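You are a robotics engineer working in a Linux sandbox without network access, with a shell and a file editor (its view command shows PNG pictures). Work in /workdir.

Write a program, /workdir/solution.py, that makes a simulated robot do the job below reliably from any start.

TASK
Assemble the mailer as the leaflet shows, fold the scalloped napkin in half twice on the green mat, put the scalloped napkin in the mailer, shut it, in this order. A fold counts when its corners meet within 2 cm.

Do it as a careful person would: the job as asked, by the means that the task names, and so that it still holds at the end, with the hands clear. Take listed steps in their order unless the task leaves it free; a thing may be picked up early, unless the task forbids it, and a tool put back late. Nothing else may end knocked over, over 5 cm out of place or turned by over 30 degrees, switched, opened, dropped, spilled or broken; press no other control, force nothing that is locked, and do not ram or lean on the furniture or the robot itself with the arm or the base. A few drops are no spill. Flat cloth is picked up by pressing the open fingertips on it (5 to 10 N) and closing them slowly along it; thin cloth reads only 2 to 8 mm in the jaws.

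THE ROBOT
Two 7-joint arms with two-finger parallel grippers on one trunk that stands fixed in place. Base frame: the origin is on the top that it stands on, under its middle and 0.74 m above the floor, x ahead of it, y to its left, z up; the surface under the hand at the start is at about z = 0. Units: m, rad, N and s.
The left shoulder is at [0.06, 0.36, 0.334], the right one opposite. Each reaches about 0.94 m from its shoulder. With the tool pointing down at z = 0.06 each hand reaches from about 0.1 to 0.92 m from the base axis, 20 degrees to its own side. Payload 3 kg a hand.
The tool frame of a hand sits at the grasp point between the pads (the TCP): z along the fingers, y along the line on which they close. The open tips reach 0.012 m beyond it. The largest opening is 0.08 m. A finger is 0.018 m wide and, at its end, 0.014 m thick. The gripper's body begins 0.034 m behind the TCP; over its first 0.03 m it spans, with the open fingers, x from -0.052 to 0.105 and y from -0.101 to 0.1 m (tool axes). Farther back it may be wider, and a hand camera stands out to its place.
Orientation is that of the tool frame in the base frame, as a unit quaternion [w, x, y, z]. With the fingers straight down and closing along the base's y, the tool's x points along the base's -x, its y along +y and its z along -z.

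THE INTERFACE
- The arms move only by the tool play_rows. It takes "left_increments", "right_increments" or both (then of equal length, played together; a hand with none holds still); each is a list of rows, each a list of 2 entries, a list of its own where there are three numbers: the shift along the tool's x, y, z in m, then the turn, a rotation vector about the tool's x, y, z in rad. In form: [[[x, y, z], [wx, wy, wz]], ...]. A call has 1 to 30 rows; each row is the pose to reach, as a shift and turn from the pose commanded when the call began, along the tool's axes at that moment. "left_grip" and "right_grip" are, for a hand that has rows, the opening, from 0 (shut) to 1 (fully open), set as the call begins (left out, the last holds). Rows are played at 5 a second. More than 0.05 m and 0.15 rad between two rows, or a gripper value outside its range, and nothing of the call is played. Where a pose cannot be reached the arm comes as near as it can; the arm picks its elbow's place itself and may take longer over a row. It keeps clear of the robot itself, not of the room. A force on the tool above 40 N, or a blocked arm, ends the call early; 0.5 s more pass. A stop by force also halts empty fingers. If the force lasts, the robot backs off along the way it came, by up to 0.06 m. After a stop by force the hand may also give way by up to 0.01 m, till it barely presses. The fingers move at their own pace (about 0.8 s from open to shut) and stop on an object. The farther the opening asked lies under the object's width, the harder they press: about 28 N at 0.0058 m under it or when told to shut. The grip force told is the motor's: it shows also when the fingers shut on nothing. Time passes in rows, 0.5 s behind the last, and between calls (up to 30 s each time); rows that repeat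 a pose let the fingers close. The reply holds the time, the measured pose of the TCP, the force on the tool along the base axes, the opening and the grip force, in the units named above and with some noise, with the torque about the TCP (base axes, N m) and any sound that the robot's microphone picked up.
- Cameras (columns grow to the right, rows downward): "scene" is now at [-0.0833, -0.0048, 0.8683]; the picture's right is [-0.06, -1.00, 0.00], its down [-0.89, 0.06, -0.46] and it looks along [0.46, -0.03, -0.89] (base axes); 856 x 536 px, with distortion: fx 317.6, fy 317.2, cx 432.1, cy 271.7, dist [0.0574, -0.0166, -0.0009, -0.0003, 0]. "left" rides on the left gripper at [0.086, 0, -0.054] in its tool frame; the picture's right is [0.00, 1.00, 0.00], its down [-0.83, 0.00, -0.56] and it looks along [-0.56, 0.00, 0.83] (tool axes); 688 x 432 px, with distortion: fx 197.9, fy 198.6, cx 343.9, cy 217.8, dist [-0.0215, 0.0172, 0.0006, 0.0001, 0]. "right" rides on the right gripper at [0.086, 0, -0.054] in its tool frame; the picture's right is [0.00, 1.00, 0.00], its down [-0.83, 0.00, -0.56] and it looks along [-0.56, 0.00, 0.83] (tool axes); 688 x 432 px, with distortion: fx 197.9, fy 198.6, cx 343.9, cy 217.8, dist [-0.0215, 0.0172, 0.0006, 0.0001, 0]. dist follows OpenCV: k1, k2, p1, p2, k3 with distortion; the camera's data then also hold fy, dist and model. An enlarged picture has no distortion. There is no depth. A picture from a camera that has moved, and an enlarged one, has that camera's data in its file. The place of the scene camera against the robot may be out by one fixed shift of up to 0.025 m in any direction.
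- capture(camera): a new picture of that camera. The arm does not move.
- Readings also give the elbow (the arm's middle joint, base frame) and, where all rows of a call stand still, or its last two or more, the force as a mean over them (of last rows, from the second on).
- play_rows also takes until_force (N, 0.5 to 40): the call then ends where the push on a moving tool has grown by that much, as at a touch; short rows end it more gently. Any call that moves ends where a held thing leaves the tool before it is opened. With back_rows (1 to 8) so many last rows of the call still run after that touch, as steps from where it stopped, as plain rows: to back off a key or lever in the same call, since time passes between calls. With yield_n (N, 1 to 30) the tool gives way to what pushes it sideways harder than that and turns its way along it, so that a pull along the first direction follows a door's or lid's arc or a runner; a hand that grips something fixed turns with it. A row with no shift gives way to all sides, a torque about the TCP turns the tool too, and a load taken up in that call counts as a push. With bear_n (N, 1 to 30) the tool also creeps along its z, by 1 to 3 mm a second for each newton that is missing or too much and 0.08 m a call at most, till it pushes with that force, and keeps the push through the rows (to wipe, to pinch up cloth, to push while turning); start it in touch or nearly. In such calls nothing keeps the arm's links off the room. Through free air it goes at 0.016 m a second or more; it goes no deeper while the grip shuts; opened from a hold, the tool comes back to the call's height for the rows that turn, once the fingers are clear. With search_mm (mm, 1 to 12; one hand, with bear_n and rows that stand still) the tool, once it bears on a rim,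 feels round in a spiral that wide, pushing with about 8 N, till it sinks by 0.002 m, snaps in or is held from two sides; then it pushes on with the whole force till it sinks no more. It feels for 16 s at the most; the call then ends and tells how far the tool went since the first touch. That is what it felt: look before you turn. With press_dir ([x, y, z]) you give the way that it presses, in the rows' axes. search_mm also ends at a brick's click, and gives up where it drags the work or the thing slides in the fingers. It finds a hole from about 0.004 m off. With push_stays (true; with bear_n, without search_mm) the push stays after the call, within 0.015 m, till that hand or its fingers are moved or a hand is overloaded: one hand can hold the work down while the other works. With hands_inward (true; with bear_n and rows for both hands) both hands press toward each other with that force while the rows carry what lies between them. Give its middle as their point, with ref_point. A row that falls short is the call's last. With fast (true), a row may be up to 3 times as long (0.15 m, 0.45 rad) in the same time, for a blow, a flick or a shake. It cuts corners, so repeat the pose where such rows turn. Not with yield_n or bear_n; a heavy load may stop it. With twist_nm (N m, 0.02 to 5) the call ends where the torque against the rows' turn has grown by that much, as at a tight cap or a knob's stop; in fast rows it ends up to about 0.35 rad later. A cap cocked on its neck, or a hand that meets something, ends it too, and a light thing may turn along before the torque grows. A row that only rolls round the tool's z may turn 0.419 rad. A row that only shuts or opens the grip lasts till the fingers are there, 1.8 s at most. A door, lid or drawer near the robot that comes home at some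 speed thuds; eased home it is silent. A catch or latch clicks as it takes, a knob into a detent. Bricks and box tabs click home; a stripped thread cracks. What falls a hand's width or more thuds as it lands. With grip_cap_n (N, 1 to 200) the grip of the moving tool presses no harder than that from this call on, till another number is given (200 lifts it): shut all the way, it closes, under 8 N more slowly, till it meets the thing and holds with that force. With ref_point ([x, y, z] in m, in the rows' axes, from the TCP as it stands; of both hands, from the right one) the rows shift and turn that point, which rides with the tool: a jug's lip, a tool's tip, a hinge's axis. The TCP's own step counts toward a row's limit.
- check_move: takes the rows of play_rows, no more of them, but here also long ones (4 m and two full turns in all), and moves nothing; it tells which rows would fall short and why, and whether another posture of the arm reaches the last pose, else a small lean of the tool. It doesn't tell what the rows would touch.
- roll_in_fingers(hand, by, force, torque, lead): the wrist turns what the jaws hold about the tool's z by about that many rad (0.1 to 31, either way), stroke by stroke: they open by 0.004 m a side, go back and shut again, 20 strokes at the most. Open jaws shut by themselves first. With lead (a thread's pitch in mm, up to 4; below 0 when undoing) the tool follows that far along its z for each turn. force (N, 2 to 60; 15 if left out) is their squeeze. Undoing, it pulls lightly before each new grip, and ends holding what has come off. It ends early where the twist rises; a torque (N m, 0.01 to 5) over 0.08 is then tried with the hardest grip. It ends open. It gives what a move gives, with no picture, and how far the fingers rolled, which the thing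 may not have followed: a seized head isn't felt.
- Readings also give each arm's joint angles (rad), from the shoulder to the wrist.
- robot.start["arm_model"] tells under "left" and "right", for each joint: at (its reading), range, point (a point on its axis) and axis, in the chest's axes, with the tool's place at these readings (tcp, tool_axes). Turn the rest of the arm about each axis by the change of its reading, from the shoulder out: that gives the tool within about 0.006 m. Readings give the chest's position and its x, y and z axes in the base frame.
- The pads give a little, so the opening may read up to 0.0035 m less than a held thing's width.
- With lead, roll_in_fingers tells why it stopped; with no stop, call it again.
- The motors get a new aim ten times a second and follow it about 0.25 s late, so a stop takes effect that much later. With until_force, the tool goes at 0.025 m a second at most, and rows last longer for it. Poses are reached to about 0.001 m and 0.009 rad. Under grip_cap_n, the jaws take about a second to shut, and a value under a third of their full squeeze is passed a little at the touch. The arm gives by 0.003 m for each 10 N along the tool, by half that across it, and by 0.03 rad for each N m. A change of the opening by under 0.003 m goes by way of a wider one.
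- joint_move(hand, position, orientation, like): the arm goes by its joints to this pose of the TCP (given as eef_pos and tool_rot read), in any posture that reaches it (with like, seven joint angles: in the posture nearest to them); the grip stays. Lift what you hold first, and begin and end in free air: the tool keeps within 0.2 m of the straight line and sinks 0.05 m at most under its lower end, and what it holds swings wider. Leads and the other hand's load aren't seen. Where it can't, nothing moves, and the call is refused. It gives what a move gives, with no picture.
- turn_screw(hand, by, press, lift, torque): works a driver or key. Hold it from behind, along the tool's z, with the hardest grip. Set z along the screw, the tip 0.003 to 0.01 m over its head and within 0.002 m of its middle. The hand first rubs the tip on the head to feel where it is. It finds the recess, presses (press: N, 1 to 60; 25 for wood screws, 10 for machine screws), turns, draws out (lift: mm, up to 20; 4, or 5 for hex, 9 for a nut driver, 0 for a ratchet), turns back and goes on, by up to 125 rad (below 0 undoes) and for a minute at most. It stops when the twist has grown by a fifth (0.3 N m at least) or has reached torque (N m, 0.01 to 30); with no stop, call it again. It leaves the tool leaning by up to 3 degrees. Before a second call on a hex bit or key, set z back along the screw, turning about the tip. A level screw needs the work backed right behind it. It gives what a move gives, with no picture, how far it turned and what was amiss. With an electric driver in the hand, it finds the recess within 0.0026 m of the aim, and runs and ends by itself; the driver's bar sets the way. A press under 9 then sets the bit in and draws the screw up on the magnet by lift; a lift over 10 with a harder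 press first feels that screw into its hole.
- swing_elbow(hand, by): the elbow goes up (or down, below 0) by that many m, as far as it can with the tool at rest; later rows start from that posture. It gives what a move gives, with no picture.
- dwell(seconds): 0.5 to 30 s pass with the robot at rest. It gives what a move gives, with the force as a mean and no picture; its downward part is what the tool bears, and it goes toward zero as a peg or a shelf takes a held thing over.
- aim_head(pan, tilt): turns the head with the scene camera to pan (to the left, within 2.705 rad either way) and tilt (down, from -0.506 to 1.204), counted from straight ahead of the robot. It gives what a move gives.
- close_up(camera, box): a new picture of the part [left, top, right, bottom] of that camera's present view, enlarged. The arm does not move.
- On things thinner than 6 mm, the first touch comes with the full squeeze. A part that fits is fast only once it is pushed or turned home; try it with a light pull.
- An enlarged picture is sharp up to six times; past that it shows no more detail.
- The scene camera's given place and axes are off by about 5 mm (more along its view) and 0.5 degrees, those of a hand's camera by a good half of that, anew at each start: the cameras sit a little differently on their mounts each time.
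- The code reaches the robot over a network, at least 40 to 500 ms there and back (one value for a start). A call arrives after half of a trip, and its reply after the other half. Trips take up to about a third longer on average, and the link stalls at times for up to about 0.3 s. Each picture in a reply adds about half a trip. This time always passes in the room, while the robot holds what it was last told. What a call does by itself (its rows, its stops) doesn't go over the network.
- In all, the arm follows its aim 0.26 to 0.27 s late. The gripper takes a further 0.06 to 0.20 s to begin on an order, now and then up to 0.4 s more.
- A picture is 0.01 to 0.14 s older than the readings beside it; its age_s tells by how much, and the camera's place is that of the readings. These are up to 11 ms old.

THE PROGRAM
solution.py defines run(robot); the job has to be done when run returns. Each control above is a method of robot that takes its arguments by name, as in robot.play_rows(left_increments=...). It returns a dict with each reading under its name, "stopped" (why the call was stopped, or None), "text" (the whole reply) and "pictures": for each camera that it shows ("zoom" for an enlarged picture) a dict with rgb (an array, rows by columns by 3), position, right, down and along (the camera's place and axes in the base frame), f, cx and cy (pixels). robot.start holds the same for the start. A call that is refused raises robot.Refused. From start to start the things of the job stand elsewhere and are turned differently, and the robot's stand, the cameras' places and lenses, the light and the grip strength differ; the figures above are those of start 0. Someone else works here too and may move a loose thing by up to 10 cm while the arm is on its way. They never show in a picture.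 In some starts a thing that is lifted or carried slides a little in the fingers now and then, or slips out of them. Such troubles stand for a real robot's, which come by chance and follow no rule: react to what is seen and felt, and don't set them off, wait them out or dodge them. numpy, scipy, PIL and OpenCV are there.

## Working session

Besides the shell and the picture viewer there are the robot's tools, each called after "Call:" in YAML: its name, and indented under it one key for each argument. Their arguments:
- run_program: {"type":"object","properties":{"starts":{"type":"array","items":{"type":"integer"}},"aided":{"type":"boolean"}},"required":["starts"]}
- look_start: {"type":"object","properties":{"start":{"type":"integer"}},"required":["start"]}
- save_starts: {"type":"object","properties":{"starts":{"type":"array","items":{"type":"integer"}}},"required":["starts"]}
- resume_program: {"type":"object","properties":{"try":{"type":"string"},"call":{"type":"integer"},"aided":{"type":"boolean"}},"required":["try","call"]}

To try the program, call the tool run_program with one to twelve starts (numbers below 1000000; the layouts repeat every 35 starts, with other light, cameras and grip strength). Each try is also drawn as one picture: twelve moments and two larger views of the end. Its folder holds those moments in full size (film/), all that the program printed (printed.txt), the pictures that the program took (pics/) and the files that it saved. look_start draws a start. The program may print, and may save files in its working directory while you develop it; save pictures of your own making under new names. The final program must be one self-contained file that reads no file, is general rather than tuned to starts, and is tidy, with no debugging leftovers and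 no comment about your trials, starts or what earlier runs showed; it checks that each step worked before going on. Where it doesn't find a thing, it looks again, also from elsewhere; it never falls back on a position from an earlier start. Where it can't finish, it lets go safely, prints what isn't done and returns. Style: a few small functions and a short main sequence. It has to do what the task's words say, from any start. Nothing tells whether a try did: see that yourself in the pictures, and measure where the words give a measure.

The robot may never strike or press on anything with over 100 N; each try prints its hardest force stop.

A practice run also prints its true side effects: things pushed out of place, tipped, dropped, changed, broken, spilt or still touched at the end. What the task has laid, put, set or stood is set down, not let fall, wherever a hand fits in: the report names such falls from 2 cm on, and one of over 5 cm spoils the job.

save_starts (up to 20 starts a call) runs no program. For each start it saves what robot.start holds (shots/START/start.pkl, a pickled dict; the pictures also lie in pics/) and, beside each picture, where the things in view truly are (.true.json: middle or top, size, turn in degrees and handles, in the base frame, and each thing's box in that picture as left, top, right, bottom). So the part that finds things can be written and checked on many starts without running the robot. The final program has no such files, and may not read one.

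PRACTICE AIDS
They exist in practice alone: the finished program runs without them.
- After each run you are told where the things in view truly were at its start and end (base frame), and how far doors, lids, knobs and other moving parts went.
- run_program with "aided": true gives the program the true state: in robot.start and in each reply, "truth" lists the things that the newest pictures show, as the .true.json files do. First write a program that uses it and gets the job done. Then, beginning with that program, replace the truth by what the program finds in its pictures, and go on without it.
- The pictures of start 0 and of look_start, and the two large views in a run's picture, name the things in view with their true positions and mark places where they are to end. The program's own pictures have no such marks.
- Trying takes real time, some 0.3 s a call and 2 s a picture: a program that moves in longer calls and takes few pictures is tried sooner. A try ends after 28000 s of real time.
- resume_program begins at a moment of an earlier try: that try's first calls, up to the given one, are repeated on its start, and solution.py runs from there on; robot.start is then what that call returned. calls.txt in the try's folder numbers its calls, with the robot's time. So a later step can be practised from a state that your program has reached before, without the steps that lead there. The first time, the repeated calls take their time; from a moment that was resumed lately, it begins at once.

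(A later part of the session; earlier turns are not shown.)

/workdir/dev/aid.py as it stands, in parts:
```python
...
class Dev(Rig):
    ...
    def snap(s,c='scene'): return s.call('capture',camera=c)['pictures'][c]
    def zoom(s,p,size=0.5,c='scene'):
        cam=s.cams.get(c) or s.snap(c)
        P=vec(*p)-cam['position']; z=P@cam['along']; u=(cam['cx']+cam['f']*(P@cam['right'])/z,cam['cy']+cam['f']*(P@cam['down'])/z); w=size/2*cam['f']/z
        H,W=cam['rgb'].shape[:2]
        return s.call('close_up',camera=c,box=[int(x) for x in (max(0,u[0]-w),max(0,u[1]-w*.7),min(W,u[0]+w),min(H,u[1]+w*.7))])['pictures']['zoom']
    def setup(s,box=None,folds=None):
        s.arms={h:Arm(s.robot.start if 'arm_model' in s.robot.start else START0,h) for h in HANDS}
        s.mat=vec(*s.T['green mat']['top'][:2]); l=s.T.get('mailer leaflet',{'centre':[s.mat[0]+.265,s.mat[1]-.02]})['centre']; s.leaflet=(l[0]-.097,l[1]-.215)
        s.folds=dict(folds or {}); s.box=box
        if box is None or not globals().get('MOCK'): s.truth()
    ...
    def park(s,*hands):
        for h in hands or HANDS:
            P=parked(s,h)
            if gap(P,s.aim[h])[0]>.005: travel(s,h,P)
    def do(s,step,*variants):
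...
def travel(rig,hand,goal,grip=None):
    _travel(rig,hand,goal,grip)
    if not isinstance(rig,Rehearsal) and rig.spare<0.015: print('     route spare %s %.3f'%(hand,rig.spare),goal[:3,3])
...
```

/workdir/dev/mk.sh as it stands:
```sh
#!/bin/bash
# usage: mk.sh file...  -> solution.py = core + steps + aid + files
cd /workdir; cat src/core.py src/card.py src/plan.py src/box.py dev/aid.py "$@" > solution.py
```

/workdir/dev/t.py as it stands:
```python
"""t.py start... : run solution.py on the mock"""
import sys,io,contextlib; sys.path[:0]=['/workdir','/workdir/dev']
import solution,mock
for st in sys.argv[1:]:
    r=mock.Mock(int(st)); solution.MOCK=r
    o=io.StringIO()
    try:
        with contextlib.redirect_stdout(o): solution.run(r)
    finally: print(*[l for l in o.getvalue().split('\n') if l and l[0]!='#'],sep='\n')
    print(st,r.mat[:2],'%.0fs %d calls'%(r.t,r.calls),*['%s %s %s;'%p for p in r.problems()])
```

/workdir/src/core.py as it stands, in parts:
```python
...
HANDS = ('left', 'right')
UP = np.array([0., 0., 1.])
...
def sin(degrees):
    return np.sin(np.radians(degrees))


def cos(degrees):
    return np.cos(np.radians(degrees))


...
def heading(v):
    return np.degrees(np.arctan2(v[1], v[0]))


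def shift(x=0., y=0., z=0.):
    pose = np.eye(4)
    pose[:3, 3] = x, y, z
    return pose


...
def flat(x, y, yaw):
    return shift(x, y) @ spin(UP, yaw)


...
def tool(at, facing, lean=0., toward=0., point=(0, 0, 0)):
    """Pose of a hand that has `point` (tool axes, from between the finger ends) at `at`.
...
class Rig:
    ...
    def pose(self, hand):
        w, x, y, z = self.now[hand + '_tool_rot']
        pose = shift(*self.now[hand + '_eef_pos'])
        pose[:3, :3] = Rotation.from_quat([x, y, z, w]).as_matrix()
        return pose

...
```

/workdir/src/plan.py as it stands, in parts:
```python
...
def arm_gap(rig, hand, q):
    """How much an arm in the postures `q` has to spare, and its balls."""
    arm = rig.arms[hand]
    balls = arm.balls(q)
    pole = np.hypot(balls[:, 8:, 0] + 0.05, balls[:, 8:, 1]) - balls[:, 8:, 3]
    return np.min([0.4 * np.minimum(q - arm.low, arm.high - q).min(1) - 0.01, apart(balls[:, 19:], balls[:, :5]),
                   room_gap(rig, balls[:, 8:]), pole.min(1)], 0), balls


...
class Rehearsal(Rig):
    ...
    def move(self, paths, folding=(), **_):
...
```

```bash
cd /workdir; sed -i 's/pole = np.hypot(balls\[:, 8:, 0\] + 0.05, balls\[:, 8:, 1\]) - balls\[:, 8:, 3\]/pole = np.hypot(balls[:, 8:, 0] + 0.05, balls[:, 8:, 1]) - balls[:, 8:, 3] - 0.02/' src/plan.py
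cat > dev/f2.py <<'EOF'
def run(robot):
    r=Dev(robot); r.setup(flat(.378,-.187,219),{'front':48})
    r.do(raise_back_wall,(0.07,12),(0.07,22))
    r.do(crease_back_wall,('right',-1,15),('right',-1,25),('right',1,15),('right',-1,1))
    r.do(crease_front_wall,('right',-1,0),('left',1,0))
    r.do(fold_ears,('right',1,0),('left',1,0),('left',1,1))
    r.do(fold_ears,('left',-1,0),('left',-1,1))
    r.park(); r.zoom(r.box[:3,3]+UP*0.05,0.6)
EOF
dev/mk.sh dev/f2.py; time python3 dev/t.py 12
```

```text
== raise_back_wall (0.07, 12) spare [0.0381] None []
== crease_back_wall ('right', 1, 15) spare [-0.0032  0.045 ] {'hand': 'left', 'side': 1} [([0.46, -0.14], 170)]
== crease_front_wall ('left', 1, 0) spare [-0.017  0.045] {'hand': 'left', 'side': 1} [([0.43, -0.23], 220)]
     route spare left 0.014 [0.33   0.23   0.2124]
== fold_ears ('left', 1, 0) spare [-0.0174  0.0381] {'hand': 'left', 'side': 1} [([0.46, -0.29], 150)]
     route spare left 0.010 [ 0.2644 -0.3235  0.0341]
== fold_ears ('left', -1, 0) spare [-0.1817  0.0449] {'hand': 'right', 'side': -1} [([0.43, -0.29], 260)]
     route spare left 0.009 [ 0.5814 -0.1617  0.0341]
12 [0.37 0.18] 359s 149 calls travel:9 arms wrist/upper 0.001; travel:10 l joint4 0.048; travel:10 l pole 0.017; travel:10 arms wrist/upper 0.015; travel:7 l pole 0.006; travel:7 arms wrist/bulge 0.005; take_front_wall:6 l pole -0.004; take_front_wall:7 l pole -0.009; take_front_wall:8 l pole -0.01; take_front_wall:9 l pole -0.016; raise_back_wall:8 arms body/bulge 0.018; raise_back_wall:10 arms body/bulge 0.018; release:1 l pole 0.0; release:2 l pole -0.001; travel:7 r reach -0.016; slide_box:2 l pole -0.014; travel:7 r joint5 0.02; fold_ear:12 arms wrist/bulge -0.001; fold_ear:14 arms wrist/bulge -0.001;
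real	0m46.506s
user	0m43.549s
sys	0m2.349s
```

Call:
resume_program:
  try: "035_start12"
  call: 35
  aided: true

```text
start 12: the program crashed; ended at 287 s after 78 calls; force stops 1, the hardest at 40 N; side effects: post box right dust is still touched; picture: runs/037_start12/film.png
truly, at the start (base frame, m): mailer middle [0.408, -0.252, 0.002], turned 174.0 degrees; scalloped napkin middle [0.366, 0.179, 0.003], its own corners [[0.237, 0.301, 0.004], [0.243, 0.056, 0.004], [0.49, 0.061, 0.004], [0.484, 0.305, 0.004]], 100% lying open; green mat top [0.37, 0.18, 0.003], turned -90.0 degrees; mailer inside top [0.408, -0.256, 0.003], turned 174.0 degrees; mailer leaflet middle [0.639, 0.206, 0.133], turned -88.0 degrees; mailer left outer wall middle [0.53, -0.265, 0.002], turned to 0.0 degrees (shut 90.0, open 0.0); mailer back wall middle [0.396, -0.362, 0.002], turned to -0.0 degrees (shut 90.0, open 0.0); mailer left wall top middle [0.557, -0.269, 0.002], turned to 0.0 degrees (shut 90.0, open 0.0); mailer front wall middle [0.421, -0.142, 0.002], turned to 0.0 degrees (shut 90.0, open 0.0); mailer left back ear middle [0.529, -0.375, 0.002], turned to 0.0 degrees (shut 90.0, open 0.0); mailer left inner wall middle [0.584, -0.271, 0.002], turned to 0.0 degrees (shut 90.0, open 0.0); mailer left front ear middle [0.553, -0.158, 0.002], turned to -0.0 degrees (shut 90.0, open 0.0); mailer right outer wall middle [0.287, -0.238, 0.002], turned to 0.0 degrees (shut 90.0, open 0.0); mailer right wall top middle [0.259, -0.235, 0.002], turned to 0.0 degrees (shut 90.0, open 0.0); mailer right back ear middle [0.263, -0.346, 0.002], turned to 0.0 degrees (shut 90.0, open 0.0); mailer right front ear middle [0.287, -0.128, 0.002], turned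 to -0.0 degrees (shut 90.0, open 0.0)
truly, at the end (base frame, m): mailer middle [0.466, -0.303, 0.002], turned -159.0 degrees; scalloped napkin middle [0.366, 0.179, 0.003], its own corners [[0.237, 0.301, 0.004], [0.243, 0.056, 0.004], [0.49, 0.061, 0.004], [0.484, 0.305, 0.004]], 100% lying open; green mat top [0.37, 0.18, 0.003], turned -90.0 degrees; mailer inside top [0.467, -0.307, 0.003], turned -159.0 degrees; mailer right inner wall middle [0.301, -0.366, 0.002], turned to 0.1 degrees (shut 90.0, open 0.0); mailer right wall top middle [0.326, -0.356, 0.002], turned to -0.1 degrees (shut 90.0, open 0.0); mailer front wall middle [0.432, -0.214, 0.024], turned to 67.9 degrees (shut 90.0, open 0.0); mailer tuck flap middle [0.437, -0.228, 0.077], turned to -0.5 degrees (shut 90.0, open 0.0); mailer right outer wall middle [0.352, -0.347, 0.002], turned to 0.0 degrees (shut 90.0, open 0.0); mailer right back ear middle [0.376, -0.441, 0.022], turned to -1.2 degrees (shut 90.0, open 0.0); mailer right lid wing middle [0.375, -0.357, 0.059], turned to 0.9 degrees (shut 90.0, open 0.0); mailer right front ear middle [0.307, -0.262, 0.023], turned to 0.3 degrees (shut 90.0, open 0.0); mailer left front ear middle [0.557, -0.166, 0.023], turned to -0.4 degrees (shut 90.0, open 0.0); mailer lid middle [0.474, -0.325, 0.059], turned to 106.5 degrees (shut 90.0, open 0.0); mailer left lid wing middle [0.57, -0.283, 0.06], turned to -1.3 degrees (shut 90.0, open 0.0); mailer left outer wall middle [0.58, -0.259, 0.002], turned to 0.1 degrees (shut 90.0, open 0.0)
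truly, parts that move: mailer left outer wall turns from 90 (shut) to 0 (open) degrees: 0 at the start, -0.3 to 0.3 on the way, 0.1 at the end; mailer back wall turns from 90 (shut) to 0 (open) degrees: -0 at the start, -0 to 133.9 on the way, 129.4 at the end; mailer left wall top turns from 90 (shut) to 0 (open) degrees: 0 at the start, 0 to 0 on the way, 0 at the end; mailer front wall turns from 90 (shut) to 0 (open) degrees: 0 at the start, 0 to 117.7 on the way, 67.9 at the end; mailer left back ear turns from 90 (shut) to 0 (open) degrees: 0 at the start, 0 to 0.3 on the way, -0 at the end; mailer left inner wall turns from 90 (shut) to 0 (open) degrees: 0 at the start, 0 to 0 on the way, -0 at the end; mailer left front ear turns from 90 (shut) to 0 (open) degrees: -0 at the start, -0.4 to -0 on the way, -0.4 at the end; mailer right outer wall turns from 90 (shut) to 0 (open) degrees: 0 at the start, -0.1 to 2.2 on the way, 0 at the end
256s jm r dq 0.01 
#68 259s jm r dq 0.04 
#69 261s travel:10 M=(453,-281,2,-152,0) B=122 lid=22 R[0,-1,1] w80
     route spare right 0.005 [ 0.2943 -0.3963  0.0304]
#70 262s hold_down:2 B=127
#71 264s hold_down:2 B=129 R[2,-4,23] w80
#72 266s travel:7 R[2,-4,22] w80
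#73 270s jm l dq 0.03 
#74 271s travel:10 M=(456,-287,2,-154,0) F=49 lid=77 tk=2 L[-2,1,0] w0 R[2,-4,24] w80
#75 277s crease_fr:8 M=(467,-303,2,-159,0) F=118 lid=138 tk=9 L[-8,12,16] w0 R[4,-4,22] w80
#76 282s crease_fr:9 rw=-2 L[-7,11,17] w0 R[4,-4,21] w80
#77 285s crease_fr:10 M=(467,-304,2,-159,0) F=68 lid=108 rw=1 tk=0 R[3,-2,23] w80
#78 286s let_up:1 M=(466,-303,2,-159,0) lid=106
     !! stopped in row 2 (right hand): the force on the tool passed its limit at 40 N (the readings are from after the stop); the commanded pose is now the measured one
Traceback (most recent call last):
  File "solution.py", line 775, in run
    r.do(crease_front_wall,('right',-1,0),('left',1,0))
    ~~~~^^^^^^^^^^^^^^^^^^^^^^^^^^^^^^^^^^^^^^^^^^^^^^^
  File "solution.py", line 762, in do
    s.park(); way(s); s.truth()
              ~~~^^^
  File "solution.py", line 755, in <lambda>
    ways=[functools.partial(lambda v,r:step(r,*v),v) for v in variants]
                                       ~~~~^^^^^^
  File "solution.py", line 649, in crease_front_wall
    let_up(rig, other(hand))
    ~~~~~~^^^^^^^^^^^^^^^^^^
  File "solution.py", line 531, in let_up
    rig.go(hand, shift(z=0.008) @ rig.aim[hand], speed=0.03)
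    ~~~~~~^^^^^^^^^^^^^^^^^^^^^^^^^^^^^^^^^^^^^^^^^^^^^^^^^^
  File "solution.py", line 162, in go
    self.move({hand: poses}, grip=None if grip is None else {hand: grip}, **options)
    ~~~~~~~~~^^^^^^^^^^^^^^^^^^^^^^^^^^^^^^^^^^^^^^^^^^^^^^^^^^^^^^^^^^^^^^^^^^^^^^^
  File "solution.py", line 134, in move
    self.play({hand: poses[first:first + 30] for hand, poses in rows.items()}, grip or {}, options)
    ~~~~~~~~~^^^^^^^^^^^^^^^^^^^^^^^^^^^^^^^^^^^^^^^^^^^^^^^^^^^^^^^^^^^^^^^^^^^^^^^^^^^^^^^^^^^^^^
  File "solution.py", line 148, in play
    raise Failed('a move was stopped: %s' % stopped)
<run_path>.Failed: a move was stopped: stopped in row 2 (right hand): the force on the tool passed its limit at 40 N (the readings are from after the stop); the commanded pose is now the measured one
```

```bash
cd /workdir; head -78 runs/037_start12/printed.txt | cut -c1-150 | grep -v "travel:7$\|dq 0.0"; ls runs/037_start12/film
```

```text
== raise_back_wall (0.07, 12) spare [0.0317] None []
#1 75s travel:7 M=(378,-187,2,-141,0) F=50
#3 80s travel:10
#6 85s travel:10
#8 91s travel:10 R[0,0,0] w0
#9 92s hold_down:2
#10 95s hold_down:2 R[-4,-1,22] w0
#11 97s travel:7 R[-4,0,21] w0
#13 101s travel:10 L[1,0,0] w80 R[-3,0,21] w0
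#14 103s take_fron:6 R[-4,1,22] w0
#15 104s take_fron:7 L[0,0,1] w60 R[-4,1,22] w0
#16 106s take_fron:8 M=(379,-187,2,-141,1) F=62 L[-1,1,0] w30 R[-4,1,22] w0
#17 109s take_fron:9 M=(379,-187,3,-141,1) F=88 L[0,-3,0] w2 R[-3,1,22] w0
#18 114s raise_bac:8 M=(405,-218,75,-141,58) F=32 B=57 L[0,-2,-6] w2 R[-3,1,23] w0
#19 118s raise_bac:9 M=(405,-218,76,-141,58) L[0,-2,-7] w2 R[-3,1,22] w0
#20 120s raise_bac:10 M=(388,-199,52,-141,35) F=54 B=34 L[1,-4,-2] w2 R[-4,1,23] w0
#21 121s raise_bac:11 M=(388,-198,52,-141,35)
#22 123s raise_bac:12
#23 126s raise_bac:13 M=(381,-187,3,-141,1) F=88 B=24
#24 129s release:1 M=(384,-191,2,-141,0) F=50 L[0,0,1] w80
#25 131s release:2
== crease_back_wall ('right', 1, 15) spare [-0.012   0.0337] {'hand': 'left', 'side': 1} [([0.49, -0.17], 160)]
#26 146s travel:7 L[1,1,1] w80 R[-1,-1,-1] w0
#28 151s travel:10 L[-1,0,1] w80
#30 159s travel:10 L[0,0,0] w80
#31 160s take_fron:6
#32 162s take_fron:7 L[0,0,0] w60
#33 164s take_fron:8 M=(388,-197,3,-140,1) L[1,-1,0] w30
#34 166s take_fron:9 M=(382,-192,2,-140,0) F=89 L[-1,0,0] w3
#35 170s slide_box:2 M=(486,-170,2,160,0) L[-1,0,5] w3
#36 174s release:1 M=(485,-175,2,161,0) F=50 L[0,0,0] w80
#37 175s release:2
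#39 180s travel:10
#42 186s travel:10 L[0,-1,0] w80
#43 187s hold_down:2
#44 190s hold_down:2 M=(486,-175,2,161,0) L[-2,2,13] w80
#46 195s travel:10 L[-2,2,14] w80 R[0,0,-1] w50
#47 202s crease_ba:4 B=109 lid=22 L[-1,2,13] w80
#48 204s crease_ba:4 B=133 lid=20 L[-1,2,14] w80
#49 209s crease_ba:5 L[-1,2,14] w80
#50 214s crease_ba:6 B=75 lid=10 L[-1,2,13] w80
#51 215s let_up:1 M=(486,-174,2,161,0)
#52 216s let_up:2
== crease_front_wall ('left', 1, 0) spare [-0.017  0.045] {'hand': 'left', 'side': 1} [([0.46, -0.29], 210)]
#55 227s travel:10
#57 231s travel:10 L[0,0,0] w80
#58 232s take_fron:6
#59 234s take_fron:7 L[0,-1,0] w60
#60 236s take_fron:8 M=(483,-184,2,163,0) L[0,1,0] w30
#61 238s take_fron:9 M=(485,-174,2,162,0) F=89 B=71 L[1,-1,4] w2
#62 242s slide_box:2 M=(457,-292,2,-149,0) B=67 L[0,2,4] w2
#63 245s release:1 M=(461,-298,2,-148,0) F=51 L[0,1,0] w80
#64 247s release:2 lid=8
#66 252s travel:10
#69 261s travel:10 M=(453,-281,2,-152,0) B=122 lid=22 R[0,-1,1] w80
     route spare right 0.005 [ 0.2943 -0.3963  0.0304]
#70 262s hold_down:2 B=127
#71 264s hold_down:2 B=129 R[2,-4,23] w80
#72 266s travel:7 R[2,-4,22] w80
#74 271s travel:10 M=(456,-287,2,-154,0) F=49 lid=77 tk=2 L[-2,1,0] w0 R[2,-4,24] w80
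00_72s.png
01_83s.png
02_95s.png
03_106s.png
04_120s.png
05_146s.png
06_166s.png
07_185s.png
08_214s.png
09_242s.png
10_270s.png
11_287s.png
```

View /workdir/runs/037_start12/film.png

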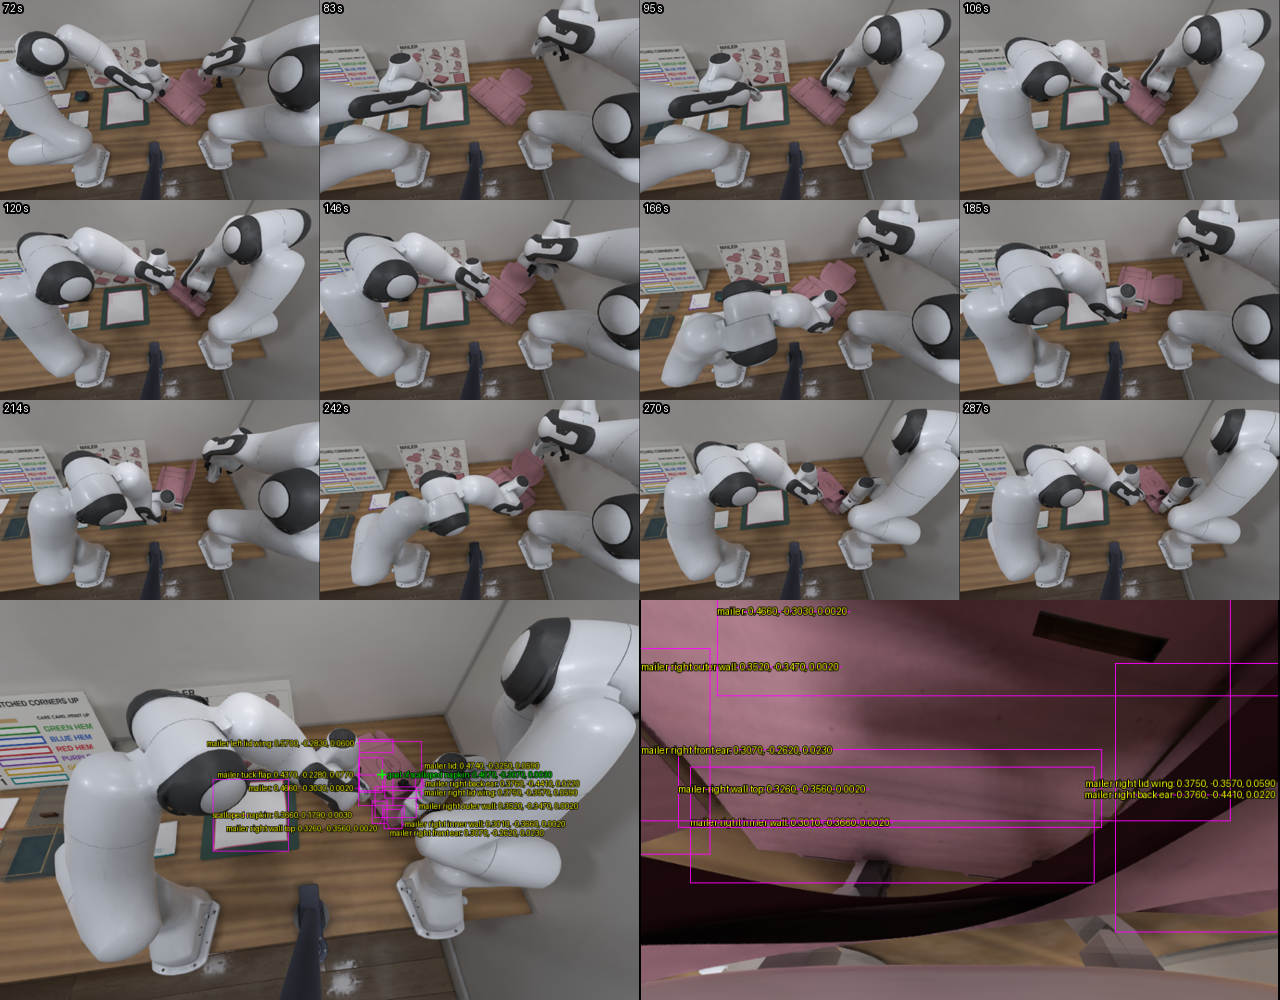

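```bash
cd /workdir
for r in 031 035 036 037; do ls -ld --time-style=full-iso runs/${r}_start12/{,calls.txt,film.png,joints.jsonl,printed.txt} 2>/dev/null | awk '{print $7,$9}'; done; ls -l --time-style=full-iso runs/037_start12 runs/037_start12/film | head -30; sed -n 84,90p runs/037_start12/calls.txt; nproc; uptime
```

```text
13:52:23.068292363 runs/031_start12/
00:00:00.000000000 runs/031_start12/calls.txt
00:00:00.000000000 runs/031_start12/film.png
13:52:01.760291465 runs/031_start12/printed.txt
14:07:45.616331275 runs/035_start12/
00:00:00.000000000 runs/035_start12/calls.txt
00:00:00.000000000 runs/035_start12/film.png
14:07:16.744117301 runs/035_start12/joints.jsonl
14:07:16.744117301 runs/035_start12/printed.txt
14:29:23.092386000 runs/036_start12/
00:00:00.000000000 runs/036_start12/calls.txt
00:00:00.000000000 runs/036_start12/film.png
14:28:48.088384524 runs/036_start12/joints.jsonl
14:28:48.096384524 runs/036_start12/printed.txt
14:44:40.792424707 runs/037_start12/
00:00:00.000000000 runs/037_start12/calls.txt
00:00:00.000000000 runs/037_start12/film.png
14:43:48.369265702 runs/037_start12/joints.jsonl
14:43:48.372422496 runs/037_start12/printed.txt
runs/037_start12:
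total 1500
-rw-r--r-- 1 agent agent    2322 1970-01-01 00:00:00.000000000 +0000 calls.txt
drwxr-xr-x 2 agent agent    4096 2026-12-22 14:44:40.776424707 +0000 film
-rw-r--r-- 1 agent agent 1411995 1970-01-01 00:00:00.000000000 +0000 film.png
-rw-r--r-- 1 agent agent   54814 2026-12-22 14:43:48.369265702 +0000 joints.jsonl
drwxr-xr-x 2 agent agent    4096 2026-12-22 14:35:06.951592906 +0000 pics
-rw-r--r-- 1 agent agent    5234 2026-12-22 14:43:48.372422496 +0000 printed.txt
-rw-r--r-- 1 agent agent   39807 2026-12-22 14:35:03.776400370 +0000 solution.py

runs/037_start12/film:
total 2840
-rw-r--r-- 1 agent agent 246885 1970-01-01 00:00:00.000000000 +0000 00_72s.png
-rw-r--r-- 1 agent agent 242321 1970-01-01 00:00:00.000000000 +0000 01_83s.png
-rw-r--r-- 1 agent agent 237315 1970-01-01 00:00:00.000000000 +0000 02_95s.png
-rw-r--r-- 1 agent agent 235926 1970-01-01 00:00:00.000000000 +0000 03_106s.png
-rw-r--r-- 1 agent agent 234968 1970-01-01 00:00:00.000000000 +0000 04_120s.png
-rw-r--r-- 1 agent agent 236581 1970-01-01 00:00:00.000000000 +0000 05_146s.png
-rw-r--r-- 1 agent agent 245764 1970-01-01 00:00:00.000000000 +0000 06_166s.png
-rw-r--r-- 1 agent agent 238536 1970-01-01 00:00:00.000000000 +0000 07_185s.png
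-rw-r--r-- 1 agent agent 236602 1970-01-01 00:00:00.000000000 +0000 08_214s.png
-rw-r--r-- 1 agent agent 246106 1970-01-01 00:00:00.000000000 +0000 09_242s.png
-rw-r--r-- 1 agent agent 233748 1970-01-01 00:00:00.000000000 +0000 10_270s.png
-rw-r--r-- 1 agent agent 241875 1970-01-01 00:00:00.000000000 +0000 11_287s.png
84 208.8 s dwell
85 213.8 s play_rows
86 215.1 s play_rows
87 216.5 s play_rows
88 223.3 s play_rows
89 226.1 s joint_move
90 227.2 s play_rows
2
 14:48:28 up  1:46,  0 users,  load average: 0.02, 0.04, 0.09
```

```bash
cd /workdir; cat > dev/n1.py <<'EOF'
def pinch(rig, poses, opening=0.04, newtons=7):
    rig.move({h:[shift(z=0.001)@p] for h,p in poses.items()},speed=0.05,grip={h:opening for h in poses})
    rig.move({h:[rig.aim[h]] for h in poses},rest=6,bear_n=newtons)
    rig.move({h:[rig.aim[h]] for h in poses},rest=9,bear_n=newtons,grip={h:0 for h in poses})
def nap(r,tag):
    r.snap(); t=r.T['scalloped napkin']; print(tag,np.round((np.array(t['own_corners'])-[*r.mat,0])*1000).astype(int).tolist(),t.get('lies_open'),t['top_z']); return np.array(t['own_corners'])
def run(robot):
    import time
    r=Dev(robot); r.setup(); print('mat',r.mat,time.time()%10000)
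    C=np.array(r.T['scalloped napkin']['own_corners']); m=C.mean(0)
    get=lambda sx,sy:C[np.argmax((C-m)@[sx,sy,0])]
    A={};B={}
    for h,s in(('left',1),('right',-1)):
        A[h]=get(1,s)+[-.015,-.012*s,0]; B[h]=get(-1,s)+[.015,-.012*s,0]; A[h][2]=B[h][2]=.004
    for h in HANDS: travel(r,h,tool(A[h]+[0,0,.02],180),.04)
    pinch(r,{h:tool(A[h],180) for h in HANDS})
    lean={'left':np.interp(np.linalg.norm(B['left'][:2]-[.06,.36]),(.15,.3),(32,0)),'right':0}
    P={h:[tool(A[h]+(B[h]-A[h])*(1-cos(t))/2+UP*(.065*sin(t)+.006),180,lean[h]*t/180,heading(B[h]-[.06,.36,0])) for t in range(0,181,15)] for h in HANDS}
    r.move({h:p[:6] for h,p in P.items()},speed=.08); r.zoom(m,.45)
    r.move({h:p[6:] for h,p in P.items()},speed=.08,rest=1); print([(r.pose(h)-r.aim[h])[:3,3] for h in HANDS])
    r.move({h:[r.aim[h]] for h in HANDS},grip={h:.03 for h in HANDS},rest=3)
    r.move({h:[shift(.05,0,.08)@r.aim[h]] for h in HANDS},speed=.1)
    travel(r,'left',tool((.35,r.mat[1]+.3,.2),150))
    travel(r,'right',tool((.4,r.mat[1]-.3,.2),180))
    C=nap(r,'fold1'); r.zoom(m,.45); print(time.time()%10000)
EOF
dev/mk.sh dev/n1.py; python3 - <<'EOF'
import json
for s in range(35):
    T={t['name']:t for t in json.load(open(f'/workdir/shots/{s}/pics/000_scene.true.json'))['things']}
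    m=T['green mat']['top']; b=T['mailer']; print(s,m[:2],round(b['centre'][0],2),round(b['centre'][1]-m[1],2),int(b['yaw']%360),end=' | ' if s%3<2 else '\n')
EOF
python3 dev/t.py 0 12 4
```

```text
0 [0.37, 0.08] 0.41 -0.42 133 | 1 [0.37, 0.03] 0.31 -0.46 114 | 2 [0.37, 0.18] 0.33 -0.41 70
3 [0.37, 0.18] 0.3 -0.38 82 | 4 [0.32, 0.13] 0.27 -0.41 204 | 5 [0.37, 0.13] 0.29 -0.37 181
6 [0.32, 0.08] 0.26 -0.37 84 | 7 [0.32, 0.13] 0.35 -0.41 118 | 8 [0.37, 0.23] 0.39 -0.44 87
9 [0.32, 0.13] 0.34 -0.49 120 | 10 [0.37, 0.18] 0.39 -0.43 137 | 11 [0.32, 0.13] 0.26 -0.4 79
12 [0.37, 0.18] 0.41 -0.43 174 | 13 [0.32, 0.13] 0.35 -0.37 221 | 14 [0.37, 0.18] 0.3 -0.43 250
15 [0.37, 0.08] 0.43 -0.43 233 | 16 [0.37, 0.18] 0.4 -0.45 135 | 17 [0.32, 0.13] 0.34 -0.38 145
18 [0.37, 0.18] 0.34 -0.47 156 | 19 [0.37, 0.08] 0.26 -0.4 233 | 20 [0.32, 0.03] 0.29 -0.39 273
21 [0.37, 0.08] 0.24 -0.42 161 | 22 [0.37, 0.28] 0.24 -0.46 216 | 23 [0.37, 0.18] 0.26 -0.49 238
24 [0.37, 0.03] 0.26 -0.36 204 | 25 [0.37, 0.08] 0.3 -0.39 200 | 26 [0.32, 0.13] 0.45 -0.38 131
27 [0.37, 0.23] 0.34 -0.34 179 | 28 [0.37, 0.18] 0.28 -0.48 225 | 29 [0.37, 0.13] 0.34 -0.42 144
30 [0.37, 0.18] 0.28 -0.45 94 | 31 [0.37, 0.18] 0.26 -0.46 161 | 32 [0.37, 0.18] 0.27 -0.48 223
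33 [0.37, 0.18] 0.23 -0.4 292 | 34 [0.32, 0.13] 0.46 -0.4 118 | mat [0.37 0.08] 966.6511075496674
     route spare left 0.001 [0.469  0.193  0.0364]
[array([0., 0., 0.]), array([ 0.,  0., -0.])]
fold1 [[-133, 121, 4], [-127, -124, 4], [120, -119, 4], [114, 125, 4]] 1.0 0.004
967.4634582996368
0 [0.37 0.08] 35s 17 calls travel:7 arms body/body 0.01; travel:9 l leaflet -0.005; travel:9 arms body/body 0.01; travel:10 l joint4 0.023; travel:10 arms body/body 0.016; pinch:1 arms body/body 0.016; pinch:2 arms body/body 0.016; pinch:3 arms body/body 0.016; run:12 arms body/body 0.013; run:13 l joint4 0.02; run:13 arms body/body 0.01; run:14 arms body/body 0.01; run:15 arms body/body 0.01;
mat [0.37 0.18] 967.4740817546844
[array([ 0.,  0., -0.]), array([ 0.,  0., -0.])]
fold1 [[-133, 121, 4], [-127, -124, 4], [120, -119, 4], [114, 125, 4]] 1.0 0.004
968.2832520008087
12 [0.37 0.18] 34s 16 calls travel:10 arms body/body 0.016; pinch:1 arms body/body 0.016; pinch:2 arms body/body 0.016; pinch:3 arms body/body 0.016; run:12 arms body/body 0.013; run:13 l reach -0.032; run:13 l joint4 0.02; run:13 arms body/body 0.003; run:14 l reach -0.005; run:14 l joint4 0.02; run:14 arms body/body 0.01; run:15 l joint4 0.031; run:15 arms body/body 0.012; travel:7 arms body/body 0.013;
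mat [0.32 0.13] 968.2958605289459
[array([0., 0., 0.]), array([ 0.,  0., -0.])]
fold1 [[-133, 121, 4], [-127, -124, 4], [120, -119, 4], [114, 125, 4]] 1.0 0.004
969.0050573348999
4 [0.32 0.13] 35s 15 calls travel:9 arms body/body 0.006; travel:10 l joint4 0.044; travel:10 arms body/body 0.016; pinch:1 arms body/body 0.016; pinch:2 arms body/body 0.016; pinch:3 arms body/body 0.016; run:12 arms body/body 0.009; run:13 l reach -0.041; run:13 l joint4 0.02; run:13 arms body/body -0.01; run:14 arms body/body 0.006; run:15 arms body/body 0.006;
```

```bash
cd /workdir; python3 - <<'EOF'
s=open('dev/n1.py').read()
s=s.replace("(.15,.3),(32,0))","(.2,.33),(36,0))").replace("lean[h]*t/180,heading(B[h]-[.06,.36,0]))","lean[h]*min(t/130,1),0)")
open('dev/n1.py','w').write(s)
EOF
dev/mk.sh dev/n1.py; python3 dev/t.py 0 12 4 22 | grep calls
```

```text
0 [0.37 0.08] 35s 17 calls travel:7 arms body/body 0.019; travel:9 l leaflet -0.005; travel:9 arms body/body 0.019; travel:10 l joint4 0.023; travel:10 arms body/body 0.016; pinch:1 arms body/body 0.016; pinch:2 arms body/body 0.016; pinch:3 arms body/body 0.016; run:12 arms body/body 0.016; run:13 arms body/body 0.017; run:14 arms body/body 0.019; run:15 arms body/body 0.019;
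12 [0.37 0.18] 34s 16 calls travel:10 arms body/body 0.016; pinch:1 arms body/body 0.016; pinch:2 arms body/body 0.016; pinch:3 arms body/body 0.016; run:12 arms body/body 0.016; run:13 arms body/body 0.017; run:14 arms body/body 0.017; run:15 arms body/body 0.017;
4 [0.32 0.13] 34s 16 calls travel:9 arms body/body 0.018; travel:10 l joint4 0.044; travel:10 arms body/body 0.016; pinch:1 arms body/body 0.016; pinch:2 arms body/body 0.016; pinch:3 arms body/body 0.016; run:12 arms body/body 0.016; run:13 arms body/body 0.017; run:14 arms body/body 0.018; run:15 arms body/body 0.018; travel:7 arms body/body 0.018;
22 [0.37 0.28] 33s 16 calls travel:10 arms body/body 0.016; pinch:1 arms body/body 0.016; pinch:2 arms body/body 0.016; pinch:3 arms body/body 0.016; run:12 arms body/body 0.016; run:13 arms body/body 0.017; run:14 arms body/body 0.018; run:15 arms body/body 0.018;
```

Call:
run_program:
  starts: [12,4,22]
  aided: true

```text
start 12: the program ran to its end; ended at 37 s after 18 calls; force stops 0; side effects: none; picture: runs/038_start12/film.png
truly, at the start (base frame, m): mailer middle [0.408, -0.252, 0.002], turned 174.0 degrees; scalloped napkin middle [0.366, 0.179, 0.003], its own corners [[0.237, 0.301, 0.004], [0.243, 0.056, 0.004], [0.49, 0.061, 0.004], [0.484, 0.305, 0.004]], 100% lying open; green mat top [0.37, 0.18, 0.003], turned -90.0 degrees; mailer inside top [0.408, -0.256, 0.003], turned 174.0 degrees; mailer leaflet middle [0.639, 0.206, 0.133], turned -88.0 degrees; mailer left outer wall middle [0.53, -0.265, 0.002], turned to 0.0 degrees (shut 90.0, open 0.0); mailer back wall middle [0.396, -0.362, 0.002], turned to -0.0 degrees (shut 90.0, open 0.0); mailer left wall top middle [0.557, -0.269, 0.002], turned to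 0.0 degrees (shut 90.0, open 0.0); mailer front wall middle [0.421, -0.142, 0.002], turned to 0.0 degrees (shut 90.0, open 0.0); mailer left back ear middle [0.529, -0.375, 0.002], turned to 0.0 degrees (shut 90.0, open 0.0); mailer left inner wall middle [0.584, -0.271, 0.002], turned to 0.0 degrees (shut 90.0, open 0.0); mailer left front ear middle [0.553, -0.158, 0.002], turned to -0.0 degrees (shut 90.0, open 0.0); mailer right outer wall middle [0.287, -0.238, 0.002], turned to 0.0 degrees (shut 90.0, open 0.0); mailer right wall top middle [0.259, -0.235, 0.002], turned to 0.0 degrees (shut 90.0, open 0.0); mailer right back ear middle [0.263, -0.346, 0.002], turned to 0.0 degrees (shut 90.0, open 0.0); mailer right front ear middle [0.287, -0.128, 0.002], turned to -0.0 degrees (shut 90.0, open 0.0)
truly, at the end (base frame, m): mailer middle [0.408, -0.252, 0.002], turned 174.0 degrees; scalloped napkin middle [0.279, 0.18, 0.005], its own corners [[0.243, 0.304, 0.004], [0.246, 0.06, 0.004], [0.272, 0.07, 0.005], [0.267, 0.29, 0.006]], 46% lying open; green mat top [0.37, 0.18, 0.003], turned -90.0 degrees; mailer inside top [0.408, -0.256, 0.003], turned 174.0 degrees; round seal middle [0.437, 0.475, 0.05], turned -90.0 degrees; mailer front wall middle [0.421, -0.142, 0.002], turned to 0.0 degrees (shut 90.0, open 0.0); teal hemmed napkin middle [0.294, 0.486, 0.002], its own corners [[0.229, 0.543, 0.001], [0.228, 0.538, 0.002], [0.233, 0.539, 0.003], [0.234, 0.541, 0.003]], 27% lying open; seal block middle [0.465, 0.475, 0.025], turned -90.0 degrees; mailer right front ear middle [0.287, -0.128, 0.002], turned to -0.0 degrees (shut 90.0, open 0.0); mailer left front ear middle [0.553, -0.158, 0.002], turned to -0.0 degrees (shut 90.0, open 0.0); mailer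 right outer wall middle [0.287, -0.238, 0.002], turned to 0.0 degrees (shut 90.0, open 0.0); green hemmed napkin middle [0.289, 0.646, 0.002], its own corners [[0.231, 0.71, 0.001], [0.229, 0.704, 0.002], [0.234, 0.705, 0.003], [0.235, 0.707, 0.003]], 27% lying open; purple hemmed napkin middle [0.454, 0.631, 0.002], its own corners [[0.391, 0.691, 0.001], [0.39, 0.685, 0.002], [0.395, 0.686, 0.003], [0.395, 0.688, 0.003]], 27% lying open; mailer right wall top middle [0.259, -0.235, 0.002], turned to 0.0 degrees (shut 90.0, open 0.0); mailer left outer wall middle [0.53, -0.265, 0.002], turned to 0.0 degrees (shut 90.0, open 0.0); mailer right inner wall middle [0.233, -0.232, 0.002], turned to 0.0 degrees (shut 90.0, open 0.0)
truly, parts that move: mailer left outer wall turns from 90 (shut) to 0 (open) degrees: 0 at the start, 0 to 0 on the way, 0 at the end; mailer back wall turns from 90 (shut) to 0 (open) degrees: -0 at the start, -0 to -0 on the way, -0 at the end; mailer left wall top turns from 90 (shut) to 0 (open) degrees: 0 at the start, 0 to 0 on the way, 0 at the end; mailer front wall turns from 90 (shut) to 0 (open) degrees: 0 at the start, 0 to 0 on the way, 0 at the end; mailer left back ear turns from 90 (shut) to 0 (open) degrees: 0 at the start, 0 to 0 on the way, 0 at the end; mailer left inner wall turns from 90 (shut) to 0 (open) degrees: 0 at the start, 0 to 0 on the way, 0 at the end; mailer left front ear turns from 90 (shut) to 0 (open) degrees: -0 at the start, -0 to -0 on the way, -0 at the end; mailer right outer wall turns from 90 (shut) to 0 (open) degrees: 0 at the start, 0 to 0 on the way, 0 at the end
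mat [0.37 0.18] 1068.2257816791534
#1 2s jm l dq 0.02 
#2 4s travel:10 M=(408,-252,2,174,0) L[1,1,0] w40
#3 6s jm r dq 0.02 
#4 8s travel:10 R[0,0,0] w40
#5 10s pinch:1 L[0,0,0] w40 R[-1,-1,0] w40
#6 12s pinch:2 L[-2,1,8] w40 R[-1,-1,6] w40
#7 16s pinch:3 L[1,-6,7] w2 R[0,6,7] w2
#8 19s run:12 L[0,-13,0] w2 R[0,13,0] w2
#10 23s run:13 L[0,-15,4] w2 R[0,16,0] w2
[array([ 0.0004, -0.0006,  0.0003]), array([-0.0011,  0.003 , -0.001 ])]
#11 27s run:14 L[0,0,0] w30 R[0,0,1] w30
#12 29s run:15
#13 32s jm l dq 0.03 
#14 33s travel:10
#15 35s jm r dq 0.01 
#16 36s travel:10
fold1 [[-127, 124, 4], [-124, -120, 4], [-98, -110, 5], [-103, 110, 6]] 0.46 0.016
1270.6272304058075

start 4: the program crashed; ended at 10 s after 6 calls; force stops 1, the hardest at 40 N; side effects: post napkin is still touched; picture: runs/038_start4/film.png
truly, at the start (base frame, m): mailer middle [0.274, -0.28, 0.002], turned -156.0 degrees; scalloped napkin middle [0.316, 0.129, 0.003], its own corners [[0.187, 0.251, 0.004], [0.193, 0.006, 0.004], [0.44, 0.011, 0.004], [0.434, 0.255, 0.004]], 100% lying open; green mat top [0.32, 0.13, 0.003], turned -90.0 degrees; mailer inside top [0.275, -0.283, 0.003], turned -156.0 degrees; mailer leaflet middle [0.594, 0.118, 0.133], turned -89.0 degrees; mailer left lid wing middle [0.46, -0.443, 0.002], turned to 0.0 degrees (shut 90.0, open 0.0); mailer left back ear middle [0.44, -0.325, 0.002], turned to 0.0 degrees (shut 90.0, open 0.0); mailer left inner wall middle [0.435, -0.208, 0.002], turned to 0.0 degrees (shut 90.0, open 0.0); mailer left wall top middle [0.411, -0.219, 0.002], turned to 0.0 degrees (shut 90.0, open 0.0); mailer lid middle [0.362, -0.48, 0.002], turned to 0.0 degrees (shut 90.0, open 0.0); mailer left outer wall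 middle [0.386, -0.23, 0.002], turned to 0.0 degrees (shut 90.0, open 0.0); mailer back wall middle [0.318, -0.381, 0.002], turned to -0.0 degrees (shut 90.0, open 0.0); mailer tuck flap middle [0.405, -0.577, 0.002], turned to 0.0 degrees (shut 90.0, open 0.0); mailer left front ear middle [0.352, -0.125, 0.002], turned to -0.0 degrees (shut 90.0, open 0.0); mailer right lid wing middle [0.269, -0.528, 0.002], turned to 0.0 degrees (shut 90.0, open 0.0)
truly, at the end (base frame, m): mailer middle [0.274, -0.28, 0.002], turned -156.0 degrees; scalloped napkin middle [0.316, 0.129, 0.003], its own corners [[0.187, 0.25, 0.004], [0.194, 0.006, 0.004], [0.44, 0.011, 0.004], [0.434, 0.255, 0.004]], 100% lying open; green mat top [0.32, 0.13, 0.003], turned -90.0 degrees; mailer inside top [0.275, -0.283, 0.003], turned -156.0 degrees; mailer left front ear middle [0.352, -0.125, 0.002], turned to -0.0 degrees (shut 90.0, open 0.0); seal block middle [0.415, 0.425, 0.025], turned -90.0 degrees; round seal middle [0.387, 0.425, 0.05], turned -90.0 degrees; mailer leaflet middle [0.594, 0.118, 0.133], turned -89.0 degrees; mailer left inner wall middle [0.435, -0.208, 0.002], turned to 0.0 degrees (shut 90.0, open 0.0); mailer left wall top middle [0.411, -0.219, 0.002], turned to 0.0 degrees (shut 90.0, open 0.0); mailer left outer wall middle [0.386, -0.23, 0.002], turned to 0.0 degrees (shut 90.0, open 0.0); teal hemmed napkin middle [0.244, 0.436, 0.002], its own corners [[0.179, 0.493, 0.001], [0.178, 0.488, 0.002], [0.183, 0.489, 0.003], [0.184, 0.491, 0.003]], 27% lying open; mailer front wall middle [0.229, -0.179, 0.002], turned to 0.0 degrees (shut 90.0, open 0.0); purple hemmed napkin middle [0.404, 0.581, 0.002], its own corners [[0.341, 0.641, 0.001], [0.34, 0.635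, 0.002], [0.345, 0.636, 0.003], [0.345, 0.638, 0.003]], 27% lying open; mailer left back ear middle [0.44, -0.325, 0.002], turned to 0.0 degrees (shut 90.0, open 0.0); green hemmed napkin middle [0.239, 0.596, 0.002], its own corners [[0.181, 0.66, 0.001], [0.179, 0.654, 0.002], [0.184, 0.655, 0.003], [0.185, 0.657, 0.003]], 27% lying open
truly, parts that move: mailer left lid wing turns from 90 (shut) to 0 (open) degrees: 0 at the start, 0 to 0 on the way, 0 at the end; mailer left back ear turns from 90 (shut) to 0 (open) degrees: 0 at the start, 0 to 0 on the way, 0 at the end; mailer left inner wall turns from 90 (shut) to 0 (open) degrees: 0 at the start, 0 to 0 on the way, 0 at the end; mailer left wall top turns from 90 (shut) to 0 (open) degrees: 0 at the start, 0 to 0 on the way, 0 at the end; mailer lid turns from 90 (shut) to 0 (open) degrees: 0 at the start, 0 to 0 on the way, 0 at the end; mailer left outer wall turns from 90 (shut) to 0 (open) degrees: 0 at the start, 0 to 0 on the way, 0 at the end; mailer back wall turns from 90 (shut) to 0 (open) degrees: -0 at the start, -0 to -0 on the way, -0 at the end; mailer tuck flap turns from 90 (shut) to 0 (open) degrees: 0 at the start, 0 to 0 on the way, 0 at the end
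mat [0.32 0.13] 1067.451729774475
#1 2s jm l dq 0.02 
#2 3s travel:10 M=(274,-280,2,-156,0) L[0,0,0] w40
#3 6s jm r dq 0.04 
#4 7s travel:10 R[0,1,0] w40
#5 8s pinch:1 L[0,0,1] w40 R[0,0,1] w40
#6 10s pinch:2
     !! stopped in row 7 (left hand): the force on the tool passed its limit at 40 N (the readings are from after the stop); the commanded pose is now the measured one
Traceback (most recent call last):
  File "solution.py", line 786, in run
    pinch(r,{h:tool(A[h],180) for h in HANDS})
    ~~~~~^^^^^^^^^^^^^^^^^^^^^^^^^^^^^^^^^^^^^
  File "solution.py", line 773, in pinch
    rig.move({h:[rig.aim[h]] for h in poses},rest=6,bear_n=newtons)
    ~~~~~~~~^^^^^^^^^^^^^^^^^^^^^^^^^^^^^^^^^^^^^^^^^^^^^^^^^^^^^^^
  File "solution.py", line 134, in move
    self.play({hand: poses[first:first + 30] for hand, poses in rows.items()}, grip or {}, options)
    ~~~~~~~~~^^^^^^^^^^^^^^^^^^^^^^^^^^^^^^^^^^^^^^^^^^^^^^^^^^^^^^^^^^^^^^^^^^^^^^^^^^^^^^^^^^^^^^
  File "solution.py", line 148, in play
    raise Failed('a move was stopped: %s' % stopped)
<run_path>.Failed: a move was stopped: stopped in row 7 (left hand): the force on the tool passed its limit at 40 N (the readings are from after the stop); the commanded pose is now the measured one

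start 22: the program crashed; ended at 11 s after 6 calls; force stops 1, the hardest at 40 N; side effects: post napkin is still touched; picture: runs/038_start22/film.png
truly, at the start (base frame, m): mailer middle [0.241, -0.179, 0.002], turned -144.0 degrees; scalloped napkin middle [0.366, 0.279, 0.003], its own corners [[0.237, 0.401, 0.004], [0.243, 0.156, 0.004], [0.49, 0.161, 0.004], [0.484, 0.405, 0.004]], 100% lying open; green mat top [0.37, 0.28, 0.003], turned -90.0 degrees; mailer inside top [0.244, -0.182, 0.003], turned -144.0 degrees; mailer leaflet middle [0.637, 0.284, 0.133], turned -89.0 degrees; mailer left back ear middle [0.414, -0.188, 0.002], turned to 0.0 degrees (shut 90.0, open 0.0); mailer left lid wing middle [0.458, -0.299, 0.002], turned to 0.0 degrees (shut 90.0, open 0.0); mailer left inner wall middle [0.384, -0.075, 0.002], turned to 0.0 degrees (shut 90.0, open 0.0); round seal middle [0.437, 0.575, 0.05], turned -90.0 degrees; mailer left wall top middle [0.362, -0.091, 0.002], turned to 0.0 degrees (shut 90.0, open 0.0); seal block middle [0.465, 0.575, 0.025], turned -90.0 degrees; mailer left outer wall middle [0.34, -0.107, 0.002], turned to 0.0 degrees (shut 90.0, open 0.0); mailer lid middle [0.371, -0.356, 0.002], turned to 0.0 degrees (shut 90.0, open 0.0); mailer back wall middle [0.306, -0.268, 0.002], turned to -0.0 degrees (shut 90.0, open 0.0); mailer tuck flap middle [0.433, -0.441, 0.002], turned to 0.0 degrees (shut 90.0, open 0.0); mailer left front ear middle [0.285, -0.012, 0.002], turned to -0.0 degrees (shut 90.0, open 0.0)
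truly, at the end (base frame, m): mailer middle [0.241, -0.179, 0.002], turned -144.0 degrees; scalloped napkin middle [0.366, 0.279, 0.003], its own corners [[0.237, 0.4, 0.004], [0.244, 0.156, 0.004], [0.49, 0.161, 0.004], [0.484, 0.405, 0.004]], 100% lying open; green mat top [0.37, 0.28, 0.003], turned -90.0 degrees; mailer inside top [0.244, -0.182, 0.003], turned -144.0 degrees; seal block middle [0.465, 0.575, 0.025], turned -90.0 degrees; round seal middle [0.437, 0.575, 0.05], turned -90.0 degrees; mailer leaflet middle [0.637, 0.284, 0.133], turned -89.0 degrees; teal hemmed napkin middle [0.294, 0.586, 0.002], its own corners [[0.229, 0.643, 0.001], [0.228, 0.638, 0.002], [0.233, 0.639, 0.003], [0.234, 0.641, 0.003]], 27% lying open; mailer left inner wall middle [0.384, -0.075, 0.002], turned to 0.0 degrees (shut 90.0, open 0.0); mailer left front ear middle [0.285, -0.012, 0.002], turned to -0.0 degrees (shut 90.0, open 0.0); mailer left wall top middle [0.362, -0.091, 0.002], turned to 0.0 degrees (shut 90.0, open 0.0); mailer left outer wall middle [0.34, -0.107, 0.002], turned to 0.0 degrees (shut 90.0, open 0.0); purple hemmed napkin middle [0.454, 0.731, 0.002], its own corners [[0.391, 0.791, 0.001], [0.39, 0.785, 0.002], [0.395, 0.786, 0.003], [0.395, 0.788, 0.003]], 27% lying open; mailer left back ear middle [0.414, -0.188, 0.002], turned to 0.0 degrees (shut 90.0, open 0.0); mailer front wall middle [0.176, -0.09, 0.002], turned to 0.0 degrees (shut 90.0, open 0.0); green hemmed napkin middle [0.289, 0.746, 0.002], its own corners [[0.231, 0.81, 0.001], [0.229, 0.804, 0.002], [0.234, 0.805, 0.003], [0.235, 0.807, 0.003]], 27% lying open
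truly, parts that move: mailer left back ear turns from 90 (shut) to 0 (open) degrees: 0 at the start, 0 to 0 on the way, 0 at the end; mailer left lid wing turns from 90 (shut) to 0 (open) degrees: 0 at the start, 0 to 0 on the way, 0 at the end; mailer left inner wall turns from 90 (shut) to 0 (open) degrees: 0 at the start, 0 to 0 on the way, 0 at the end; mailer left wall top turns from 90 (shut) to 0 (open) degrees: 0 at the start, 0 to 0 on the way, 0 at the end; mailer left outer wall turns from 90 (shut) to 0 (open) degrees: 0 at the start, 0 to 0 on the way, 0 at the end; mailer lid turns from 90 (shut) to 0 (open) degrees: 0 at the start, 0 to 0 on the way, 0 at the end; mailer back wall turns from 90 (shut) to 0 (open) degrees: -0 at the start, -0 to -0 on the way, -0 at the end; mailer tuck flap turns from 90 (shut) to 0 (open) degrees: 0 at the start, 0 to 0 on the way, 0 at the end
mat [0.37 0.28] 1068.0172362327576
#1 2s jm l dq 0.05 
#2 3s travel:10 M=(241,-179,2,-144,0) L[0,-1,1] w40
#3 5s jm r dq 0.01 
#4 7s travel:10 R[-1,0,0] w40
#5 8s pinch:1 L[0,0,0] w40 R[0,1,1] w40
#6 10s pinch:2
     !! stopped in row 7 (left hand): the force on the tool passed its limit at 40 N (the readings are from after the stop); the commanded pose is now the measured one
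Traceback (most recent call last):
  File "solution.py", line 786, in run
    pinch(r,{h:tool(A[h],180) for h in HANDS})
    ~~~~~^^^^^^^^^^^^^^^^^^^^^^^^^^^^^^^^^^^^^
  File "solution.py", line 773, in pinch
    rig.move({h:[rig.aim[h]] for h in poses},rest=6,bear_n=newtons)
    ~~~~~~~~^^^^^^^^^^^^^^^^^^^^^^^^^^^^^^^^^^^^^^^^^^^^^^^^^^^^^^^
  File "solution.py", line 134, in move
    self.play({hand: poses[first:first + 30] for hand, poses in rows.items()}, grip or {}, options)
    ~~~~~~~~~^^^^^^^^^^^^^^^^^^^^^^^^^^^^^^^^^^^^^^^^^^^^^^^^^^^^^^^^^^^^^^^^^^^^^^^^^^^^^^^^^^^^^^
  File "solution.py", line 148, in play
    raise Failed('a move was stopped: %s' % stopped)
<run_path>.Failed: a move was stopped: stopped in row 7 (left hand): the force on the tool passed its limit at 40 N (the readings are from after the stop); the commanded pose is now the measured one
```

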